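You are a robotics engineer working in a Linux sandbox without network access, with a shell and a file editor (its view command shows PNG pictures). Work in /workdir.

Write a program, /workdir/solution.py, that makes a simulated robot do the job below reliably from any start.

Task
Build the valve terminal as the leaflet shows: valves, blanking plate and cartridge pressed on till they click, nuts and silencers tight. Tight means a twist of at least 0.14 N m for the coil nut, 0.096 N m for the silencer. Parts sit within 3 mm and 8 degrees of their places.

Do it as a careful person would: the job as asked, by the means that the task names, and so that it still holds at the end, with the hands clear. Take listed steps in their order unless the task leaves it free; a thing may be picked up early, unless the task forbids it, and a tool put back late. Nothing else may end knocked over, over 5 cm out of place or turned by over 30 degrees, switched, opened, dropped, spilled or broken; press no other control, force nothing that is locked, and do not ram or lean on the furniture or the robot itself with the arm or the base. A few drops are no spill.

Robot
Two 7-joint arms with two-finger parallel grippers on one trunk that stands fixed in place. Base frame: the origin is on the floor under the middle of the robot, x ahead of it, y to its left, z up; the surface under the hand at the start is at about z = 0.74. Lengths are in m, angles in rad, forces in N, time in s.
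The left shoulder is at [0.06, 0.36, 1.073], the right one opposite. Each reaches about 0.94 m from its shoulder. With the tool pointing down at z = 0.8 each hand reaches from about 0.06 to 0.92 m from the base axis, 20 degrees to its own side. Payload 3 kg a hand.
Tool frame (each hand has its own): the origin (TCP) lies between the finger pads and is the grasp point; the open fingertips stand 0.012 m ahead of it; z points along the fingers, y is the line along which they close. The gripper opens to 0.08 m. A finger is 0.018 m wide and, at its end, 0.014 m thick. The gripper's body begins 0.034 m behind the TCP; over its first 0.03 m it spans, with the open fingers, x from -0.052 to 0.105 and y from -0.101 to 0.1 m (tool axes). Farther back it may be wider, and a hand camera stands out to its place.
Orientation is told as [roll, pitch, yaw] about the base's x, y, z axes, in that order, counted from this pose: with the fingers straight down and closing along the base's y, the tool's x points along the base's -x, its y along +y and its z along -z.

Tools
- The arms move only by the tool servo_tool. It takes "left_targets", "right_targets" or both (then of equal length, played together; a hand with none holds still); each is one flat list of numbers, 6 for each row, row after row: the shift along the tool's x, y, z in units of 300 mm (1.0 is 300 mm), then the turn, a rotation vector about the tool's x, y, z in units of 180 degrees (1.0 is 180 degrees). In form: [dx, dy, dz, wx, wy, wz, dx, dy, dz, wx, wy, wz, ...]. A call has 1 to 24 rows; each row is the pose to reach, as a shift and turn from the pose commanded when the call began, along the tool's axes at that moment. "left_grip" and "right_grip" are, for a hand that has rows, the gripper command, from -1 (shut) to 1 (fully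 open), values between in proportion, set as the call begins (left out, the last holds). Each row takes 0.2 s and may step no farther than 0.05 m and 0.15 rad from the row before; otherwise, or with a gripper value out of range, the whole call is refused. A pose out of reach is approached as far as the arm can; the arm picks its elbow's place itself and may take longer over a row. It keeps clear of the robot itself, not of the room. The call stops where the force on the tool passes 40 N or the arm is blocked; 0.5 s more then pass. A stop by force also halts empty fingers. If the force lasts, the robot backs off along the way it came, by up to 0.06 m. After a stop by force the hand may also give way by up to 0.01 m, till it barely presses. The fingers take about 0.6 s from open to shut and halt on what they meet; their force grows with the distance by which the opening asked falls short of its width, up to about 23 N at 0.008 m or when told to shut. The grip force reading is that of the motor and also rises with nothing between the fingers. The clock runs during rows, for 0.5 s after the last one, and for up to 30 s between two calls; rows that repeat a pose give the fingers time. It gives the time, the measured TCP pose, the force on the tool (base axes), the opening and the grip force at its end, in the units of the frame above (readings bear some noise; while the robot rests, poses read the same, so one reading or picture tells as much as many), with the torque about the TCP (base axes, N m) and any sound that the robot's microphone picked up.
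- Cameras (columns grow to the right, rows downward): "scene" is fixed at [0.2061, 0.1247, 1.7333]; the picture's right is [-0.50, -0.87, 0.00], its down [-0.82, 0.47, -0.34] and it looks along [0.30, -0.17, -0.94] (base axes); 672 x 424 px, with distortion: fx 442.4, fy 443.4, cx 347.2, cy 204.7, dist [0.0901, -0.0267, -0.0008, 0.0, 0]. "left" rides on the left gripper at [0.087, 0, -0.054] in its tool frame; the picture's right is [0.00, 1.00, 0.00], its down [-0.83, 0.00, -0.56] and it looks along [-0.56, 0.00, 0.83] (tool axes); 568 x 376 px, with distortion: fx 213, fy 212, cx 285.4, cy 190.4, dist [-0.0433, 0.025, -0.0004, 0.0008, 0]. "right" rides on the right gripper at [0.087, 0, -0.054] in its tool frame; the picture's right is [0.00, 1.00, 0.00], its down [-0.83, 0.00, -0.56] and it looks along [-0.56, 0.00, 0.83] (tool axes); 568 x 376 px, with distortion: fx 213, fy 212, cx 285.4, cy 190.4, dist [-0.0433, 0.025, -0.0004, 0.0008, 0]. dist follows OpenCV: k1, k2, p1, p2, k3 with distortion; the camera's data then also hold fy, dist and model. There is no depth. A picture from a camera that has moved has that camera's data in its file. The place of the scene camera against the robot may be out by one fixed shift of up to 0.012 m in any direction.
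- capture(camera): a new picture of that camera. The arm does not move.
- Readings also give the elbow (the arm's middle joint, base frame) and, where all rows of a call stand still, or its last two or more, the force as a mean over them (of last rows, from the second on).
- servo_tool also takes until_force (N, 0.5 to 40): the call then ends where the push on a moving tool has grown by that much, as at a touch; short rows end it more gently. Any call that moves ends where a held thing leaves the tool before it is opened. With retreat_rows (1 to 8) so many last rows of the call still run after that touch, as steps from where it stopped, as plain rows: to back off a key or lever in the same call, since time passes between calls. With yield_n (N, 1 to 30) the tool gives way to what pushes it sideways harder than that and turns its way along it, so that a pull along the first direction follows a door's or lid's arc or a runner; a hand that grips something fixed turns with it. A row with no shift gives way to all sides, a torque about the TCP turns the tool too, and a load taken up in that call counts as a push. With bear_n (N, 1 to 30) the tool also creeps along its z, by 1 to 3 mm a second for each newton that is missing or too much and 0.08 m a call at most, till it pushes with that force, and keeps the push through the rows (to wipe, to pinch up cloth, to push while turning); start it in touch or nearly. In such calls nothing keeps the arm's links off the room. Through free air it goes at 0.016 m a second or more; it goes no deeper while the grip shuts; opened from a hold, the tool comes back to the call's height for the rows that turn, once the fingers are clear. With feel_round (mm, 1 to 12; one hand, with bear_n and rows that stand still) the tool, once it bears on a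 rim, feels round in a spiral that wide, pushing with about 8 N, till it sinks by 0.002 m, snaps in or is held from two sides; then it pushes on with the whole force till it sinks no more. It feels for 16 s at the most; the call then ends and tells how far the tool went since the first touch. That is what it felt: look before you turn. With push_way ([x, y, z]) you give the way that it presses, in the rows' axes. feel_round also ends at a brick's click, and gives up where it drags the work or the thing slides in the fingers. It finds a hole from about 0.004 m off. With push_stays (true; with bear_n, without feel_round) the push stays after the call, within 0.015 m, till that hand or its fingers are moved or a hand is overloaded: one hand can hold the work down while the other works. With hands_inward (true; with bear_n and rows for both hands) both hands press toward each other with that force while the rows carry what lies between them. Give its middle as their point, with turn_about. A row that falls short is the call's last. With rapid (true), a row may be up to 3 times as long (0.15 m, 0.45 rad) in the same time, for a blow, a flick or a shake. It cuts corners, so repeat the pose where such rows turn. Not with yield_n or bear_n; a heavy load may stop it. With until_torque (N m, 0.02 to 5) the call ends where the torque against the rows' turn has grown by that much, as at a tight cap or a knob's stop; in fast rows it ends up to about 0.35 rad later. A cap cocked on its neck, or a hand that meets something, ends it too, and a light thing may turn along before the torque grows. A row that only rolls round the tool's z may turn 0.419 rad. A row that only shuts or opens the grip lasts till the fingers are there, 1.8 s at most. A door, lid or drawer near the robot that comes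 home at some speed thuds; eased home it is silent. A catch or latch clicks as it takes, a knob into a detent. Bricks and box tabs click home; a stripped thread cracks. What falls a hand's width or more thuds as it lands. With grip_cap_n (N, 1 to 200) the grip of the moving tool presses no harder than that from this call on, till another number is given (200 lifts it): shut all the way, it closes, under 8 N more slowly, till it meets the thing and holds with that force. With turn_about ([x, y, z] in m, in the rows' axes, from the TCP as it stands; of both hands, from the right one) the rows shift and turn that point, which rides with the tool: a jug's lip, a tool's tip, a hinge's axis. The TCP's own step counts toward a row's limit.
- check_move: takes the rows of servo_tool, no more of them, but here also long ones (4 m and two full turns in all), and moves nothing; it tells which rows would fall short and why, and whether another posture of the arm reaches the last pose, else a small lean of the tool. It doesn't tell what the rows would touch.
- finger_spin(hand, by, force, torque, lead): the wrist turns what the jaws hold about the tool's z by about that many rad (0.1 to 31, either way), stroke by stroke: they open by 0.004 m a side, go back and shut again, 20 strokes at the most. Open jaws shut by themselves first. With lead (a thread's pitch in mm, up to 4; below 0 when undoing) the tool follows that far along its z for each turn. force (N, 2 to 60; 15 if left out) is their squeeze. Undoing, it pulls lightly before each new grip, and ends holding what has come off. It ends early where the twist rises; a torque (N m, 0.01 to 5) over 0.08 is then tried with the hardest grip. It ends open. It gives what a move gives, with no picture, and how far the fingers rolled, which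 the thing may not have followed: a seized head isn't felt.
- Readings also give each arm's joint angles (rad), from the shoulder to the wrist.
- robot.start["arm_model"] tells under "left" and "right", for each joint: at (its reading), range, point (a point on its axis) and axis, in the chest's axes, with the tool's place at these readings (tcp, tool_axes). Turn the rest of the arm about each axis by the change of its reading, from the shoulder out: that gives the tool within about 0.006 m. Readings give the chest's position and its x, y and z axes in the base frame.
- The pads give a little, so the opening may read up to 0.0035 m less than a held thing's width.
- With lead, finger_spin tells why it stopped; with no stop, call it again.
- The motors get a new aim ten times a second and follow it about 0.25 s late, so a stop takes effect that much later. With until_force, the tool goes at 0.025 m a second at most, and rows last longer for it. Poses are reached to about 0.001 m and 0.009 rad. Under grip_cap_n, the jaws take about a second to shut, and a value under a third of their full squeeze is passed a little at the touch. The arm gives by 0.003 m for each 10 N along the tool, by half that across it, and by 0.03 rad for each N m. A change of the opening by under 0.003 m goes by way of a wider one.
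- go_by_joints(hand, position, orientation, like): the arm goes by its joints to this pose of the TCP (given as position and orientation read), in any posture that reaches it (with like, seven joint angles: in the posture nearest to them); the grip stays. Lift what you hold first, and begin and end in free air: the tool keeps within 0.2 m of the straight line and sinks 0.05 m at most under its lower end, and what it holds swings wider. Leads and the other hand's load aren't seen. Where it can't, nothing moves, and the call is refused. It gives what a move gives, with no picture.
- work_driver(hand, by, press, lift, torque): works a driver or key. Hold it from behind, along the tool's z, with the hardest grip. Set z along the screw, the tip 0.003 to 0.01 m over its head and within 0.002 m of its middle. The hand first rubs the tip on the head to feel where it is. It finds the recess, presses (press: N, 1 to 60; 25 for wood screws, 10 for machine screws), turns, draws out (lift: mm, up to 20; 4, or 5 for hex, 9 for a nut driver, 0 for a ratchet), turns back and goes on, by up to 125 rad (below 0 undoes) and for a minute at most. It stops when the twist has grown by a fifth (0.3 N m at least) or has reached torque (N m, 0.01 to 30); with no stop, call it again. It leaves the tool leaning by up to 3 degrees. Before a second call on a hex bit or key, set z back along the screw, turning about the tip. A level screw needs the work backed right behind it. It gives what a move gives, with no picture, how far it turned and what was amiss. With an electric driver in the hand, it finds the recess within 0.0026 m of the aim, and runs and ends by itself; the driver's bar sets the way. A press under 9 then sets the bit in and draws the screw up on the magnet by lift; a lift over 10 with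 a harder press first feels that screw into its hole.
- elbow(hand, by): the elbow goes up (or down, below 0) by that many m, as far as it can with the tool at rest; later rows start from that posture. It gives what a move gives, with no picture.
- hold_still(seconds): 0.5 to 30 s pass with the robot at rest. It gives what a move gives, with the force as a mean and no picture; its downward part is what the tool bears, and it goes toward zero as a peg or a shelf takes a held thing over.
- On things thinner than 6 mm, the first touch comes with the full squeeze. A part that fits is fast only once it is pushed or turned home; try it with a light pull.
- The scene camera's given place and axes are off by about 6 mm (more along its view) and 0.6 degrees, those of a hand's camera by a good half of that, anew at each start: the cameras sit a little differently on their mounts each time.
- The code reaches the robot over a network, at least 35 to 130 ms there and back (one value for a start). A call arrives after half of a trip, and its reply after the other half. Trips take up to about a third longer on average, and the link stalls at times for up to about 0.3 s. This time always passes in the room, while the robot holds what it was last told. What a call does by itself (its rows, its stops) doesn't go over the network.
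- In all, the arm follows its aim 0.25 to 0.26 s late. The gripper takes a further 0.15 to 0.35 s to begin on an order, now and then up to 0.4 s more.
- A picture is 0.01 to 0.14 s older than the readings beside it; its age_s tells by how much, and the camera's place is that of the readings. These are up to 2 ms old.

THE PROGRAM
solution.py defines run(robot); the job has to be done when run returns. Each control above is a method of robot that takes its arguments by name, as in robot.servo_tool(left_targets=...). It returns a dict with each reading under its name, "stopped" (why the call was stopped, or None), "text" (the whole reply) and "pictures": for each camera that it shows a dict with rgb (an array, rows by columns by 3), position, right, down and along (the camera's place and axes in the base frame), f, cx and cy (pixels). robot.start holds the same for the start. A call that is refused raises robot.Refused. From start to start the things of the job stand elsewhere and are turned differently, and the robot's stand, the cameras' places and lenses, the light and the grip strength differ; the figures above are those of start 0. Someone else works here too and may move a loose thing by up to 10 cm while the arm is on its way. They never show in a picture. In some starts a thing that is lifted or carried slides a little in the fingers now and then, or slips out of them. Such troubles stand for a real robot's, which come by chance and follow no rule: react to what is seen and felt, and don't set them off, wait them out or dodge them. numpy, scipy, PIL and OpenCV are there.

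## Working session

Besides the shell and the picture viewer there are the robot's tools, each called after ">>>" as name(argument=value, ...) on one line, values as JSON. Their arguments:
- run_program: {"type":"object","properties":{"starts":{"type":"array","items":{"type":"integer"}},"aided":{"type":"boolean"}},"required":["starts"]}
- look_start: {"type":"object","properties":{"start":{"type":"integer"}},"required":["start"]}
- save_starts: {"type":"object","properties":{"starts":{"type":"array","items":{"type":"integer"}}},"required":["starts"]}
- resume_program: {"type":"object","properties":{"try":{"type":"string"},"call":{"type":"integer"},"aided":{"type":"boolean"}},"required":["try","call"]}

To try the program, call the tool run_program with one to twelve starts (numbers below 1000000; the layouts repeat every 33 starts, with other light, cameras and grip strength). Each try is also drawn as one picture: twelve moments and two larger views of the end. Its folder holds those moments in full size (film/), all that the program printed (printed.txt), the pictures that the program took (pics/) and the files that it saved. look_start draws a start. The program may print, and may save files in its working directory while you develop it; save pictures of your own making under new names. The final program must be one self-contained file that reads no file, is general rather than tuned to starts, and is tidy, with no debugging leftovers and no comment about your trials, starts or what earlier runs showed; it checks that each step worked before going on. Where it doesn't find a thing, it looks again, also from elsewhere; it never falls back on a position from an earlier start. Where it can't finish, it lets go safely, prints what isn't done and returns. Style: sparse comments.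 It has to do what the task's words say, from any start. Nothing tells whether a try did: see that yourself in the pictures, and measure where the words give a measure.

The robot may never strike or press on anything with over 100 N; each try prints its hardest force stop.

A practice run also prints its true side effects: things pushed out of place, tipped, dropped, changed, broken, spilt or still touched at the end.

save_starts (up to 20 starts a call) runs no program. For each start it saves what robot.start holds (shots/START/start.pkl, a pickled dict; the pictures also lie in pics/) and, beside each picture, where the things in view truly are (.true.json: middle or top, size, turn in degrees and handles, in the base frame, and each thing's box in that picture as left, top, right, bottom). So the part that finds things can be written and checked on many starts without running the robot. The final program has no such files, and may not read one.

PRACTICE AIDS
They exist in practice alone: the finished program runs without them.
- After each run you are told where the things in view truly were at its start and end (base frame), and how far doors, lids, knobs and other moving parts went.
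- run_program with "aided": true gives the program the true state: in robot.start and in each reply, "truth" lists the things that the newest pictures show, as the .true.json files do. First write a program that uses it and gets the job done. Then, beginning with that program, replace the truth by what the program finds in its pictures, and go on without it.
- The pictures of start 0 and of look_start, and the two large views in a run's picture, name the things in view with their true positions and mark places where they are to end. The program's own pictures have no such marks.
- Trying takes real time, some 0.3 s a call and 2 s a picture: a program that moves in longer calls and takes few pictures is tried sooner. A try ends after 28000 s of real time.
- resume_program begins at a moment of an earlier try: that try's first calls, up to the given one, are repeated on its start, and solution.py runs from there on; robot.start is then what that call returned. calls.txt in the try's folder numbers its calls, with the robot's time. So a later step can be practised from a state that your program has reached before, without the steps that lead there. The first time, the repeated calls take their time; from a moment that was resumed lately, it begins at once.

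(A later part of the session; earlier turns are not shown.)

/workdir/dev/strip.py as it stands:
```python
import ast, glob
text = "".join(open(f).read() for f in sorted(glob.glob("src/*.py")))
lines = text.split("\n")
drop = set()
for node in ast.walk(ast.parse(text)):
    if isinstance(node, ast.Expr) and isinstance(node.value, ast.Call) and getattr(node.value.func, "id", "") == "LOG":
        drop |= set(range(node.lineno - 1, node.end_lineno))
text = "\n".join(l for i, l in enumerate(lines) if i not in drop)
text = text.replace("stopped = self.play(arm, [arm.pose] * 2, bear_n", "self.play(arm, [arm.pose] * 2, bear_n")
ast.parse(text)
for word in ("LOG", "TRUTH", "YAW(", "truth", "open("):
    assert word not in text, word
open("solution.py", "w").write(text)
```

```bash
cd /workdir; ls; ls src dev tmp | head -120; wc -l src/*.py solution.py; cat dev/build.sh; cat dev/t_stand.py
```

```text
__pycache__
data
dev
pics
runs
shots
solution.py
src
start0
tmp
tools_mont.py
tr.py
dev:
ba.py
ba2.py
build.sh
cache.py
chk.py
collect.py
ed.py
leaf.py
lib0.py
lib1.py
load.py
m37.npy
m70.npy
man.pkl
mos.py
ov.py
ov2.py
rep.py
replay.py
shapes0.py
short.sh
show.py
strip.py
t_bad.py
t_board.py
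t_cal.py
t_coil.py
t_curve.py
t_dbg.py
t_dims.py
t_fake.py
t_find.py
t_flip.py
t_job.py
t_loads.py
t_lying.py
t_out.py
t_paint.py
t_parts.py
t_plan.py
t_post.py
t_slide.py
t_slip.py
t_stand.py
t_through.py
t_tight.py
t_total.py
t_touch.py
t_twist.py
t_yaw.py
t_yaw2.py
tracks.pkl
v0.py
v_loads.py
z_dev.py

src:
a_geom.py
b_kit.py
c_arm.py
d_camera.py
e_board.py
f_find.py
g_plan.py
h_bench.py
i_skills.py
j_job.py

tmp:
a.txt
all.py
dbg.py
final_v1.py
flip.png
m.png
m1035.png
m2.png
p1.txt
p2.txt
relief.png
src_014
src_015
src_016
src_020
src_021
src_022
t.py
t1.py
   168 src/a_geom.py
   173 src/b_kit.py
   177 src/c_arm.py
   114 src/d_camera.py
    84 src/e_board.py
   190 src/f_find.py
   244 src/g_plan.py
   190 src/h_bench.py
   284 src/i_skills.py
   207 src/j_job.py
  2003 solution.py
  3834 total
#!/bin/bash
cd /workdir
if [ "$1" = final ]; then python3 dev/strip.py; else cat src/*.py dev/z_dev.py > solution.py; fi
python3 -m py_compile solution.py && wc -l solution.py


def _run(robot):
    job = Job(robot)
    for step in LEAFLET[:7]:
        job.persist(step)
    rng = np.random.default_rng(int(abs(robot.start["left_position"][0]) * 1e4))
    results = []

    def truth(kind, near):
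        names = {"cartridge": "supply cartridge"}
        ts = [t for t in _state.get("truth") or [] if t["name"] == names.get(kind.name, kind.name)]
        t = min(ts, key=lambda t: norm(np.array(t["centre"]) - apply(job.rig.board, near)), default=None)
        return t and t["tilt"]

    def closest(kind, spot):
        return min((p for p in job.loose if p.kind is kind), key=lambda p: norm(p.centre - spot))

    for kind in (SILENCER, CARTRIDGE, SILENCER, CARTRIDGE, SILENCER):
        step = next(s for s in LEAFLET if s.kind is kind)
        spot, trace = np.array([-0.12, 0, 0]), []
        try:
            laid = 0
            for _ in range(5):
                part = closest(kind, spot)
                room = job.room(part)
                plans = [p for p in plan_lay(part, clearings(room, (part.centre,)), room, job.arms) ]
                plans = [p for p in plans if p.cost < plans[0].cost + 1.2]
                if not plans:
                    break
                plan = plans[rng.integers(len(plans))]
                if job.take(plan):
                    job.put_down(plan)
                    spot, laid = job.loose[-1].centre, laid + 1
                if laid == 1:
                    break
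        except Mishap as m:
            LOG("laying", m)
            job.recover(kind)
        for n in range(7):
            try:
                part = closest(kind, spot)
                spot = part.centre
                job.forget(part)
                job.search(kind, spot)
                part = closest(kind, spot)
                trace.append("%s/%.0f" % (truth(kind, spot), tilt_of(part.pose) / DEG))
                LOG("STATE", kind.name, part.centre * 1000, part.pose[:3, 2], TRUTH(job.rig.board @ part.pose, kind))
                if tilt_of(part.pose) < DEG:
                    break
                plan = job.rest_plan(part, step)
                if not plan:
                    trace.append("noplan")
                    break
                LOG("plan", plan.part.kind.name, plan.then, plan.arm.name, plan.cost, "pitch", lean_of(plan.grip) / DEG, "grip", plan.grip[:3, 3] * 1000, plan.width * 1000,
                    "goal tilt", tilt_of(plan.goal) / DEG, plan.goal[:3, 3] * 1000)
                if job.take(plan):
                    job.put_down(plan)
                    spot = job.loose[-1].centre
                else:
                    trace.append("doubt")
            except Mishap as m:
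                LOG("MISHAP", m)
                trace.append(str(m)[-22:])
                try:
                    job.recover(kind)
                except Mishap as m:
                    trace.append("again")
            except ValueError:
                trace.append("lost")
                break
        print(kind.name, " ".join(trace))


def plan_lay(part, places, room, arms):
    """Ways to take a part and stand it on one of the places (or at least lay it there), best first."""
    kind, (spots, spot_costs), plans = part.kind, places, []
    leans = np.r_[np.array([0, 0.5, -0.5, 1, -1]) * 38, 90, -90, 0] * DEG
    lying = abs(tilt_of(part.pose) - 90 * DEG) < 25 * DEG
    for arm, poses, widths, costs in takings(part, room, arms):
        alike = np.unique(np.round(np.c_[poses[:, 2], widths, poses[:, 0, 1] * (not kind.round)], 4) + 0.0, axis=0, return_index=True)[1]
        i, k = (a.ravel() for a in np.meshgrid(alike, range(len(leans))))
        rests = frame(R=rot(poses[i, :3, 1] * leans[k, None]))
        rests[k == 7, :3, :3] = part.pose[:3, :3]
        rests[:, 2, 3] = -apply(rests, kind.shape.corners)[..., 2].min(-1)
        tools = rests @ poses[i]
        total = costs[i] + np.array([np.inf, np.inf, np.inf, 0, 0, np.inf, np.inf, 7.5 if lying else np.inf])[k] + (lean_of(tools) / (50 * DEG)) ** 2
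        total[(abs(poses[i, 2, 1]) > 0.5) & (k != 7)] = np.inf
        total[apply(tools, np.vstack([KNUCKLES, FINGER]))[..., 2].min(-1) < 2.6 * MM] = np.inf
        best = np.argsort(total)[:min(8, np.isfinite(total).sum())]
        n, s, yaw = (a.ravel() for a in np.meshgrid(best, range(len(spots)), np.arange(0, 360, 30) * DEG))
        goals = frame(spots[s], rot(yaw[:, None] * Z)) @ frame(-apply(rests[n], kind.core[None])[:, 0] * [1, 1, 0]) @ rests[n]
        tools = goals @ poses[i[n]]
        total = total[n] + spot_costs[s] + crowding(room, tools, widths[i[n]]) + 0.3 * (arm is not arms[0])
        keep = np.isfinite(total)
        total[keep] += strain(arm, tools[keep]) + 0.1 * norm(rotvec(goals[keep, :3, :3]), axis=1) * (not kind.round)
        plans += [Plan(total[m], arm, part, poses[i[n[m]]], widths[i[n[m]]], goals[m]) for m in np.flatnonzero(np.isfinite(total))]
    return sorted(plans, key=lambda plan: plan.cost)
```

>>> run_program(starts=[1035,1023,1025,1030,1034,1040,1048,1024], aided=true)

```text
start 1035: the program ran to its end; ended at 945 s after 495 calls; force stops 0; side effects: none; picture: runs/027_start1035/film.png
truly, at the start (base frame, m): solenoid coil middle [0.539, 0.076, 0.764], turned -137.0 degrees; solenoid coil middle [0.729, -0.204, 0.764], turned 35.0 degrees; solenoid coil middle [0.647, -0.232, 0.764], turned 171.0 degrees; red valve middle [0.718, 0.264, 0.781], turned 7.0 degrees; yellow valve middle [0.429, 0.126, 0.778], turned 115.0 degrees; green valve middle [0.493, -0.073, 0.781], turned 137.0 degrees; coil nut middle [0.756, -0.025, 0.754], turned -17.0 degrees; coil nut middle [0.446, 0.231, 0.754], turned -134.0 degrees; coil nut middle [0.418, -0.074, 0.746], turned 25.0 degrees; blanking plate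 middle [0.752, 0.205, 0.756], turned -61.0 degrees; silencer middle [0.564, 0.308, 0.759], turned -112.0 degrees; silencer middle [0.45, -0.132, 0.766], turned -149.0 degrees; supply cartridge middle [0.467, 0.05, 0.763], turned -81.0 degrees; valve manifold middle [0.641, 0.01, 0.77], turned -90.0 degrees; valve kit board middle [0.606, 0.01, 0.748], turned -90.0 degrees; lab shirt middle [0.557, 0.491, 0.79]
truly, at the end (base frame, m): solenoid coil middle [0.676, 0.086, 0.826], turned -89.0 degrees; solenoid coil middle [0.676, -0.014, 0.826], turned -91.0 degrees; solenoid coil middle [0.676, 0.036, 0.826], turned -91.0 degrees; red valve middle [0.663, 0.085, 0.819], turned -90.0 degrees; yellow valve middle [0.663, 0.035, 0.819], turned -89.0 degrees; green valve middle [0.663, -0.015, 0.819], turned -90.0 degrees; coil nut middle [0.557, -0.18, 0.754], turned 171.0 degrees; coil nut middle [0.446, 0.231, 0.754], turned -134.0 degrees; coil nut middle [0.418, -0.074, 0.746], turned 25.0 degrees; blanking plate middle [0.663, -0.065, 0.795], turned -91.0 degrees; silencer middle [0.564, 0.308, 0.759], turned -112.0 degrees; silencer middle [0.513, 0.15, 0.766], turned -10.0 degrees; supply cartridge middle [0.511, -0.069, 0.763], turned -33.0 degrees; valve kit board middle [0.606, 0.01, 0.748], turned -90.0 degrees; valve manifold middle [0.641, 0.01, 0.77], turned -90.0 degrees; folded lab shirt middle [0.605, -0.444, 0.769], turned -89.0 degrees
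silencer 90/90 0/0
cartridge 90/90 0/0
silencer 90/90 90/90 90/90 0/0
cartridge 90/90 90/90 0/0
silencer 90/90 doubt 90/90 90/90 90/90 0/0
sim 945 s, cpu 78 s, 495 calls

start 1023: the program ran to its end; ended at 851 s after 480 calls; force stops 0; side effects: none; picture: runs/027_start1023/film.png
truly, at the start (base frame, m): solenoid coil middle [0.425, -0.143, 0.76], turned 59.0 degrees; solenoid coil middle [0.544, -0.06, 0.764], turned -165.0 degrees; solenoid coil middle [0.646, -0.156, 0.764], turned -178.0 degrees; red valve middle [0.451, 0.047, 0.781], turned 138.0 degrees; yellow valve middle [0.486, 0.226, 0.781], turned 150.0 degrees; green valve middle [0.745, 0.002, 0.781], turned -89.0 degrees; coil nut middle [0.452, 0.153, 0.754], turned -134.0 degrees; coil nut middle [0.495, 0.107, 0.754], turned 41.0 degrees; coil nut middle [0.739, 0.13, 0.754], turned -66.0 degrees; blanking plate middle [0.691, 0.297, 0.755], turned -113.0 degrees; silencer middle [0.57, 0.162, 0.766], turned 8.0 degrees; silencer middle [0.77, -0.212, 0.766], turned 6.0 degrees; supply cartridge middle [0.497, -0.099, 0.763], turned 83.0 degrees; lab shirt middle [0.557, 0.491, 0.79]; wash basket middle [0.671, 0.485, 0.77], turned 90.0 degrees; lab shirt middle [0.777, 0.492, 0.79]
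truly, at the end (base frame, m): solenoid coil middle [0.675, -0.015, 0.826], turned -90.0 degrees; solenoid coil middle [0.676, 0.035, 0.826], turned -90.0 degrees; solenoid coil middle [0.676, 0.086, 0.826], turned -89.0 degrees; red valve middle [0.663, 0.085, 0.819], turned -90.0 degrees; yellow valve middle [0.663, 0.035, 0.819], turned -90.0 degrees; green valve middle [0.663, -0.015, 0.819], turned -90.0 degrees; coil nut middle [0.452, 0.153, 0.754], turned -134.0 degrees; coil nut middle [0.495, 0.107, 0.754], turned 41.0 degrees; coil nut middle [0.739, 0.13, 0.754], turned -66.0 degrees; blanking plate middle [0.663, -0.065, 0.795], turned -90.0 degrees; silencer middle [0.513, 0.001, 0.766], turned -35.0 degrees; silencer middle [0.77, -0.212, 0.766], turned 6.0 degrees; supply cartridge middle [0.509, -0.08, 0.763], turned 125.0 degrees; valve kit board middle [0.606, 0.01, 0.748], turned -90.0 degrees; valve manifold middle [0.641, 0.01, 0.77], turned -90.0 degrees; folded lab shirt middle [0.605, -0.444, 0.769], turned -89.0 degrees
silencer 90/90 90/90 90/90 90/90 0/0
cartridge 90/90 90/90 0/0
silencer 90/90 90/90 0/0
cartridge 90/90 90/90 0/0
silencer 90/90 90/90 0/0
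sim 851 s, cpu 72 s, 480 calls

start 1025: the program ran to its end; ended at 482 s after 289 calls; force stops 0; side effects: none; picture: runs/027_start1025/film.png
truly, at the start (base frame, m): solenoid coil middle [0.449, -0.172, 0.764], turned 166.0 degrees; solenoid coil middle [0.33, -0.098, 0.762], turned -133.0 degrees; solenoid coil middle [0.534, -0.289, 0.764], turned -93.0 degrees; red valve middle [0.412, 0.083, 0.781], turned 98.0 degrees; yellow valve middle [0.38, -0.177, 0.781], turned -134.0 degrees; green valve middle [0.414, 0.024, 0.781], turned 5.0 degrees; coil nut middle [0.353, 0.073, 0.754], turned 142.0 degrees; coil nut middle [0.507, 0.116, 0.754], turned 156.0 degrees; coil nut middle [0.654, -0.164, 0.754], turned 84.0 degrees; blanking plate middle [0.587, 0.177, 0.756], turned 158.0 degrees; silencer middle [0.365, 0.158, 0.766], turned -86.0 degrees; silencer middle [0.654, -0.255, 0.766], turned -70.0 degrees; supply cartridge middle [0.665, -0.106, 0.763], turned -128.0 degrees; valve manifold middle [0.541, -0.09, 0.77], turned -90.0 degrees; valve kit board middle [0.506, -0.09, 0.748], turned -90.0 degrees; lab shirt middle [0.457, 0.391, 0.79]
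truly, at the end (base frame, m): solenoid coil middle [0.576, -0.064, 0.826], turned -90.0 degrees; solenoid coil middle [0.576, -0.115, 0.826], turned -90.0 degrees; solenoid coil middle [0.576, -0.014, 0.826], turned -89.0 degrees; red valve middle [0.563, -0.015, 0.819], turned -90.0 degrees; yellow valve middle [0.563, -0.065, 0.819], turned -90.0 degrees; green valve middle [0.563, -0.115, 0.819], turned -91.0 degrees; coil nut middle [0.353, 0.073, 0.754], turned 142.0 degrees; coil nut middle [0.507, 0.116, 0.754], turned 156.0 degrees; coil nut middle [0.654, -0.164, 0.754], turned 84.0 degrees; blanking plate middle [0.563, -0.165, 0.795], turned -90.0 degrees; silencer middle [0.423, -0.178, 0.757], turned -136.0 degrees; silencer middle [0.654, -0.255, 0.766], turned -70.0 degrees; supply cartridge middle [0.418, -0.092, 0.763], turned -81.0 degrees; valve manifold middle [0.541, -0.09, 0.77], turned -90.0 degrees; valve kit board middle [0.506, -0.09, 0.748], turned -90.0 degrees; lab shirt middle [0.677, 0.392, 0.79]
silencer 90/90 90/90 ped out of the fingers 90/90 90/90 nd did not get through nd did not get through again nd did not get through again lost
CRASH n snapshot
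    self.use(arm)
    ~~~~~~~~^^^^^
  File "solution.py", line 1211, in use
    self.travel(other, other.berth)
    ~~~~~~~~~~~^^^^^^^^^^^^^^^^^^^^
  File "solution.py", line 1240, in travel
    self.follow(arm, rise + rise[-1:] + list(way[1:]) + [way[-1]] + straight(way[-1], goal, 0.04), opening, rapid=True)
    ~~~~~~~~~~~^^^^^^^^^^^^^^^^^^^^^^^^^^^^^^^^^^^^^^^^^^^^^^^^^^^^^^^^^^^^^^^^^^^^^^^^^^^^^^^^^^^^^^^^^^^^^^^^^^^^^^^^
  File "solution.py", line 1227, in follow
    raise Mishap(f"the {arm.name} hand did not get through")
<run_path>.Mishap: the right hand did not get through

sim 482 s, cpu 40 s, 289 calls

start 1030: the program ran to its end; ended at 782 s after 428 calls; force stops 0; side effects: none; picture: runs/027_start1030/film.png
truly, at the start (base frame, m): solenoid coil middle [0.591, -0.313, 0.764], turned 137.0 degrees; solenoid coil middle [0.687, -0.097, 0.764], turned -68.0 degrees; solenoid coil middle [0.404, -0.305, 0.764], turned -129.0 degrees; red valve middle [0.403, 0.127, 0.781], turned -18.0 degrees; yellow valve middle [0.347, -0.136, 0.753], turned -3.0 degrees; green valve middle [0.438, -0.133, 0.781], turned 5.0 degrees; coil nut middle [0.504, 0.023, 0.754], turned 100.0 degrees; coil nut middle [0.495, -0.155, 0.754], turned 115.0 degrees; coil nut middle [0.705, 0.078, 0.754], turned 124.0 degrees; blanking plate middle [0.394, -0.206, 0.756], turned -132.0 degrees; silencer middle [0.622, 0.13, 0.766], turned 61.0 degrees; silencer middle [0.531, -0.264, 0.766], turned -52.0 degrees; supply cartridge middle [0.674, -0.318, 0.763], turned -175.0 degrees; valve manifold middle [0.591, -0.09, 0.77], turned -90.0 degrees; valve kit board middle [0.556, -0.09, 0.748], turned -90.0 degrees; folded lab shirt middle [0.555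, -0.544, 0.769], turned -89.0 degrees
truly, at the end (base frame, m): solenoid coil middle [0.626, -0.115, 0.826], turned -91.0 degrees; solenoid coil middle [0.626, -0.015, 0.826], turned -90.0 degrees; solenoid coil middle [0.626, -0.065, 0.826], turned -90.0 degrees; red valve middle [0.613, -0.015, 0.819], turned -89.0 degrees; yellow valve middle [0.613, -0.065, 0.819], turned -90.0 degrees; green valve middle [0.613, -0.115, 0.819], turned -90.0 degrees; coil nut middle [0.504, 0.023, 0.754], turned 100.0 degrees; coil nut middle [0.495, -0.155, 0.754], turned 115.0 degrees; coil nut middle [0.705, 0.078, 0.754], turned 124.0 degrees; blanking plate middle [0.613, -0.165, 0.795], turned -90.0 degrees; silencer middle [0.622, 0.13, 0.766], turned 61.0 degrees; silencer middle [0.463, -0.06, 0.766], turned -58.0 degrees; supply cartridge middle [0.439, 0.0, 0.763], turned -91.0 degrees; valve kit board middle [0.556, -0.09, 0.748], turned -90.0 degrees; valve manifold middle [0.591, -0.09, 0.77], turned -90.0 degrees; folded lab shirt middle [0.555, -0.544, 0.769], turned -89.0 degrees
silencer 90/90 0/0
cartridge 90/90 doubt 90/90 90/90 0/0
silencer 90/90 90/90 0/0
cartridge 90/90 doubt 90/90 90/90 0/0
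silencer 90/90 0/0
sim 782 s, cpu 68 s, 428 calls

start 1034: the program ran to its end; ended at 956 s after 514 calls; force stops 0; side effects: none; picture: runs/027_start1034/film.png
truly, at the start (base frame, m): solenoid coil middle [0.562, -0.255, 0.764], turned 118.0 degrees; solenoid coil middle [0.568, -0.108, 0.764], turned -90.0 degrees; solenoid coil middle [0.808, -0.348, 0.764], turned -35.0 degrees; red valve middle [0.714, 0.077, 0.781], turned -90.0 degrees; yellow valve middle [0.501, -0.153, 0.781], turned -123.0 degrees; green valve middle [0.512, 0.12, 0.781], turned 171.0 degrees; coil nut middle [0.505, -0.003, 0.754], turned -118.0 degrees; coil nut middle [0.462, -0.015, 0.746], turned 124.0 degrees; coil nut middle [0.592, -0.153, 0.754], turned 38.0 degrees; blanking plate middle [0.524, -0.05, 0.756], turned 104.0 degrees; silencer middle [0.806, -0.087, 0.766], turned -143.0 degrees; silencer middle [0.626, -0.355, 0.766], turned 42.0 degrees; supply cartridge middle [0.799, -0.274, 0.763], turned -133.0 degrees; lab shirt middle [0.607, 0.341, 0.79]; wash basket middle [0.721, 0.335, 0.77], turned 90.0 degrees; lab shirt middle [0.827, 0.342, 0.79]
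truly, at the end (base frame, m): solenoid coil middle [0.726, -0.115, 0.826], turned -91.0 degrees; solenoid coil middle [0.726, -0.065, 0.826], turned -89.0 degrees; solenoid coil middle [0.726, -0.165, 0.826], turned -89.0 degrees; red valve middle [0.713, -0.065, 0.819], turned -90.0 degrees; yellow valve middle [0.713, -0.115, 0.819], turned -90.0 degrees; green valve middle [0.713, -0.165, 0.819], turned -89.0 degrees; coil nut middle [0.505, -0.003, 0.754], turned -118.0 degrees; coil nut middle [0.462, -0.015, 0.746], turned 124.0 degrees; coil nut middle [0.592, -0.153, 0.754], turned 38.0 degrees; blanking plate middle [0.713, -0.215, 0.795], turned -90.0 degrees; silencer middle [0.564, -0.08, 0.766], turned -106.0 degrees; silencer middle [0.626, -0.355, 0.766], turned 42.0 degrees; supply cartridge middle [0.577, -0.23, 0.756], turned 45.0 degrees; valve kit board middle [0.656, -0.14, 0.748], turned -90.0 degrees; valve manifold middle [0.691, -0.14, 0.77], turned -90.0 degrees; folded lab shirt middle [0.655, -0.594, 0.769], turned -89.0 degrees
silencer 90/90 0/0
cartridge 90/90 90/90 90/90 0/0
silencer 90/90 0/0
cartridge 90/90 90/90 90/90 doubt 90/90 90/90 doubt 90/90 doubt 90/90
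silencer 90/90 90/90 0/0
sim 956 s, cpu 84 s, 514 calls

start 1040: the program ran to its end; ended at 717 s after 375 calls; force stops 0; side effects: none; picture: runs/027_start1040/film.png
truly, at the start (base frame, m): solenoid coil middle [0.37, -0.165, 0.756], turned -169.0 degrees; solenoid coil middle [0.401, -0.078, 0.764], turned -2.0 degrees; solenoid coil middle [0.458, -0.325, 0.764], turned -142.0 degrees; red valve middle [0.708, 0.01, 0.781], turned 21.0 degrees; yellow valve middle [0.429, 0.098, 0.781], turned -90.0 degrees; green valve middle [0.398, 0.157, 0.781], turned -141.0 degrees; coil nut middle [0.377, 0.055, 0.746], turned -138.0 degrees; coil nut middle [0.449, -0.176, 0.754], turned -60.0 degrees; coil nut middle [0.46, -0.264, 0.754], turned -111.0 degrees; blanking plate middle [0.641, 0.124, 0.756], turned -31.0 degrees; silencer middle [0.707, -0.067, 0.766], turned 133.0 degrees; silencer middle [0.676, -0.282, 0.766], turned -136.0 degrees; supply cartridge middle [0.548, -0.258, 0.763], turned 123.0 degrees; valve manifold middle [0.591, -0.09, 0.77], turned -90.0 degrees; folded lab shirt middle [0.555, -0.544, 0.769], turned -89.0 degrees; valve kit board middle [0.556, -0.09, 0.748], turned -90.0 degrees
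truly, at the end (base frame, m): solenoid coil middle [0.626, -0.064, 0.826], turned -91.0 degrees; solenoid coil middle [0.626, -0.114, 0.826], turned -91.0 degrees; solenoid coil middle [0.626, -0.015, 0.826], turned -90.0 degrees; red valve middle [0.613, -0.015, 0.819], turned -90.0 degrees; yellow valve middle [0.613, -0.065, 0.819], turned -90.0 degrees; green valve middle [0.613, -0.115, 0.819], turned -89.0 degrees; coil nut middle [0.377, 0.055, 0.746], turned -138.0 degrees; coil nut middle [0.449, -0.176, 0.754], turned -60.0 degrees; blanking plate middle [0.613, -0.165, 0.795], turned -90.0 degrees; silencer middle [0.463, -0.1, 0.766], turned 33.0 degrees; silencer middle [0.676, -0.282, 0.766], turned -136.0 degrees; supply cartridge middle [0.461, -0.03, 0.763], turned 147.0 degrees; valve kit board middle [0.556, -0.09, 0.748], turned -90.0 degrees; valve manifold middle [0.591, -0.09, 0.77], turned -90.0 degrees; lab shirt middle [0.727, 0.392, 0.79]; lab shirt middle [0.507, 0.391, 0.79]
silencer 90/90 0/0
cartridge 90/90 0/0
silencer 90/90 90/90 0/0
cartridge 90/90 90/90 0/0
silencer 90/90 0/0
sim 717 s, cpu 54 s, 375 calls

start 1048: the program ran to its end; ended at 1282 s after 737 calls; force stops 0; side effects: none; picture: runs/027_start1048/film.png
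truly, at the start (base frame, m): solenoid coil middle [0.601, -0.169, 0.764], turned -123.0 degrees; solenoid coil middle [0.552, -0.225, 0.764], turned -82.0 degrees; solenoid coil middle [0.57, -0.101, 0.764], turned -57.0 degrees; red valve middle [0.623, 0.167, 0.781], turned -178.0 degrees; yellow valve middle [0.5, 0.212, 0.781], turned 47.0 degrees; green valve middle [0.563, 0.036, 0.781], turned 0.0 degrees; coil nut middle [0.774, 0.246, 0.754], turned 21.0 degrees; coil nut middle [0.613, -0.223, 0.754], turned 24.0 degrees; coil nut middle [0.699, 0.268, 0.754], turned 138.0 degrees; blanking plate middle [0.568, 0.183, 0.756], turned -83.0 degrees; silencer middle [0.783, 0.114, 0.766], turned -95.0 degrees; silencer middle [0.6, -0.029, 0.766], turned 53.0 degrees; supply cartridge middle [0.52, -0.155, 0.763], turned 115.0 degrees; valve manifold middle [0.691, 0.01, 0.77], turned -90.0 degrees; lab shirt middle [0.607, 0.491, 0.79]; valve kit board middle [0.656, 0.01, 0.748], turned -90.0 degrees
truly, at the end (base frame, m): solenoid coil middle [0.726, 0.085, 0.826], turned -90.0 degrees; solenoid coil middle [0.726, -0.014, 0.826], turned -90.0 degrees; solenoid coil middle [0.726, 0.035, 0.826], turned -89.0 degrees; red valve middle [0.713, 0.085, 0.819], turned -90.0 degrees; yellow valve middle [0.713, 0.035, 0.819], turned -89.0 degrees; green valve middle [0.713, -0.015, 0.819], turned -90.0 degrees; coil nut middle [0.774, 0.246, 0.754], turned 21.0 degrees; coil nut middle [0.613, -0.223, 0.754], turned 24.0 degrees; coil nut middle [0.699, 0.268, 0.754], turned 138.0 degrees; blanking plate middle [0.713, -0.065, 0.795], turned -90.0 degrees; silencer middle [0.555, -0.036, 0.758], turned -125.0 degrees; silencer middle [0.562, 0.088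, 0.757], turned -53.0 degrees; supply cartridge middle [0.627, 0.422, 0.774], turned -86.0 degrees; valve kit board middle [0.656, 0.01, 0.748], turned -90.0 degrees; valve manifold middle [0.691, 0.01, 0.77], turned -90.0 degrees; folded lab shirt middle [0.655, -0.444, 0.769], turned -89.0 degrees
silencer 90/90 0/0
cartridge 90/90 doubt 90/90 90/90 nd did not get through again lost
silencer 90/90 90/90 nd did not get through 90/90 90/90 90/90 90/90 90/90
CRASH Traceback (most recent call last):
  File "solution.py", line 1899, in run
    _run(Recorder(robot))
    ~~~~^^^^^^^^^^^^^^^^^
  File "solution.py", line 1928, in _run
    part = closest(kind, spot)
  File "solution.py", line 1920, in closest
    return min((p for p in job.loose if p.kind is kind), key=lambda p: norm(p.centre - spot))
ValueError: min() iterable argument is empty

sim 1282 s, cpu 132 s, 737 calls

start 1024: the program ran to its end; ended at 1082 s after 604 calls; force stops 0; side effects: none; picture: runs/027_start1024/film.png
truly, at the start (base frame, m): solenoid coil middle [0.608, -0.061, 0.764], turned -158.0 degrees; solenoid coil middle [0.669, -0.186, 0.764], turned 172.0 degrees; solenoid coil middle [0.53, -0.15, 0.761], turned 129.0 degrees; red valve middle [0.588, 0.277, 0.781], turned 0.0 degrees; yellow valve middle [0.661, 0.232, 0.781], turned -16.0 degrees; green valve middle [0.535, 0.301, 0.777], turned -171.0 degrees; coil nut middle [0.551, -0.014, 0.754], turned -115.0 degrees; coil nut middle [0.748, -0.216, 0.754], turned 54.0 degrees; coil nut middle [0.661, 0.307, 0.746], turned 36.0 degrees; blanking plate middle [0.641, 0.123, 0.756], turned -30.0 degrees; silencer middle [0.566, 0.16, 0.766], turned 170.0 degrees; silencer middle [0.694, -0.24, 0.766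], turned -160.0 degrees; supply cartridge middle [0.593, -0.144, 0.763], turned -110.0 degrees; folded lab shirt middle [0.705, -0.444, 0.769], turned -89.0 degrees; folded lab shirt middle [0.722, -0.439, 0.749], turned -91.0 degrees; lab shirt middle [0.657, 0.491, 0.79]
truly, at the end (base frame, m): solenoid coil middle [0.776, 0.085, 0.826], turned -89.0 degrees; solenoid coil middle [0.776, 0.035, 0.826], turned -90.0 degrees; solenoid coil middle [0.776, -0.014, 0.826], turned -91.0 degrees; red valve middle [0.763, 0.085, 0.819], turned -90.0 degrees; yellow valve middle [0.763, 0.035, 0.819], turned -90.0 degrees; green valve middle [0.763, -0.015, 0.819], turned -90.0 degrees; coil nut middle [0.551, -0.014, 0.754], turned -115.0 degrees; coil nut middle [0.748, -0.216, 0.754], turned 54.0 degrees; coil nut middle [0.661, 0.307, 0.746], turned 36.0 degrees; blanking plate middle [0.763, -0.065, 0.795], turned -90.0 degrees; silencer middle [0.613, 0.15, 0.766], turned -59.0 degrees; silencer middle [0.694, -0.24, 0.766], turned -160.0 degrees; supply cartridge middle [0.602, -0.121, 0.763], turned -142.0 degrees; valve kit board middle [0.706, 0.01, 0.748], turned -90.0 degrees; valve manifold middle [0.741, 0.01, 0.77], turned -90.0 degrees; folded lab shirt middle [0.705, -0.444, 0.769], turned -89.0 degrees
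silencer 90/90 0/0
cartridge 90/90 doubt 90/90 doubt 90/90 90/90 0/0
silencer 90/90 90/90 90/90 90/90 90/90 90/90 90/90
cartridge 90/90 0/0
silencer 90/90 90/90 90/90 0/0
sim 1082 s, cpu 94 s, 604 calls
```

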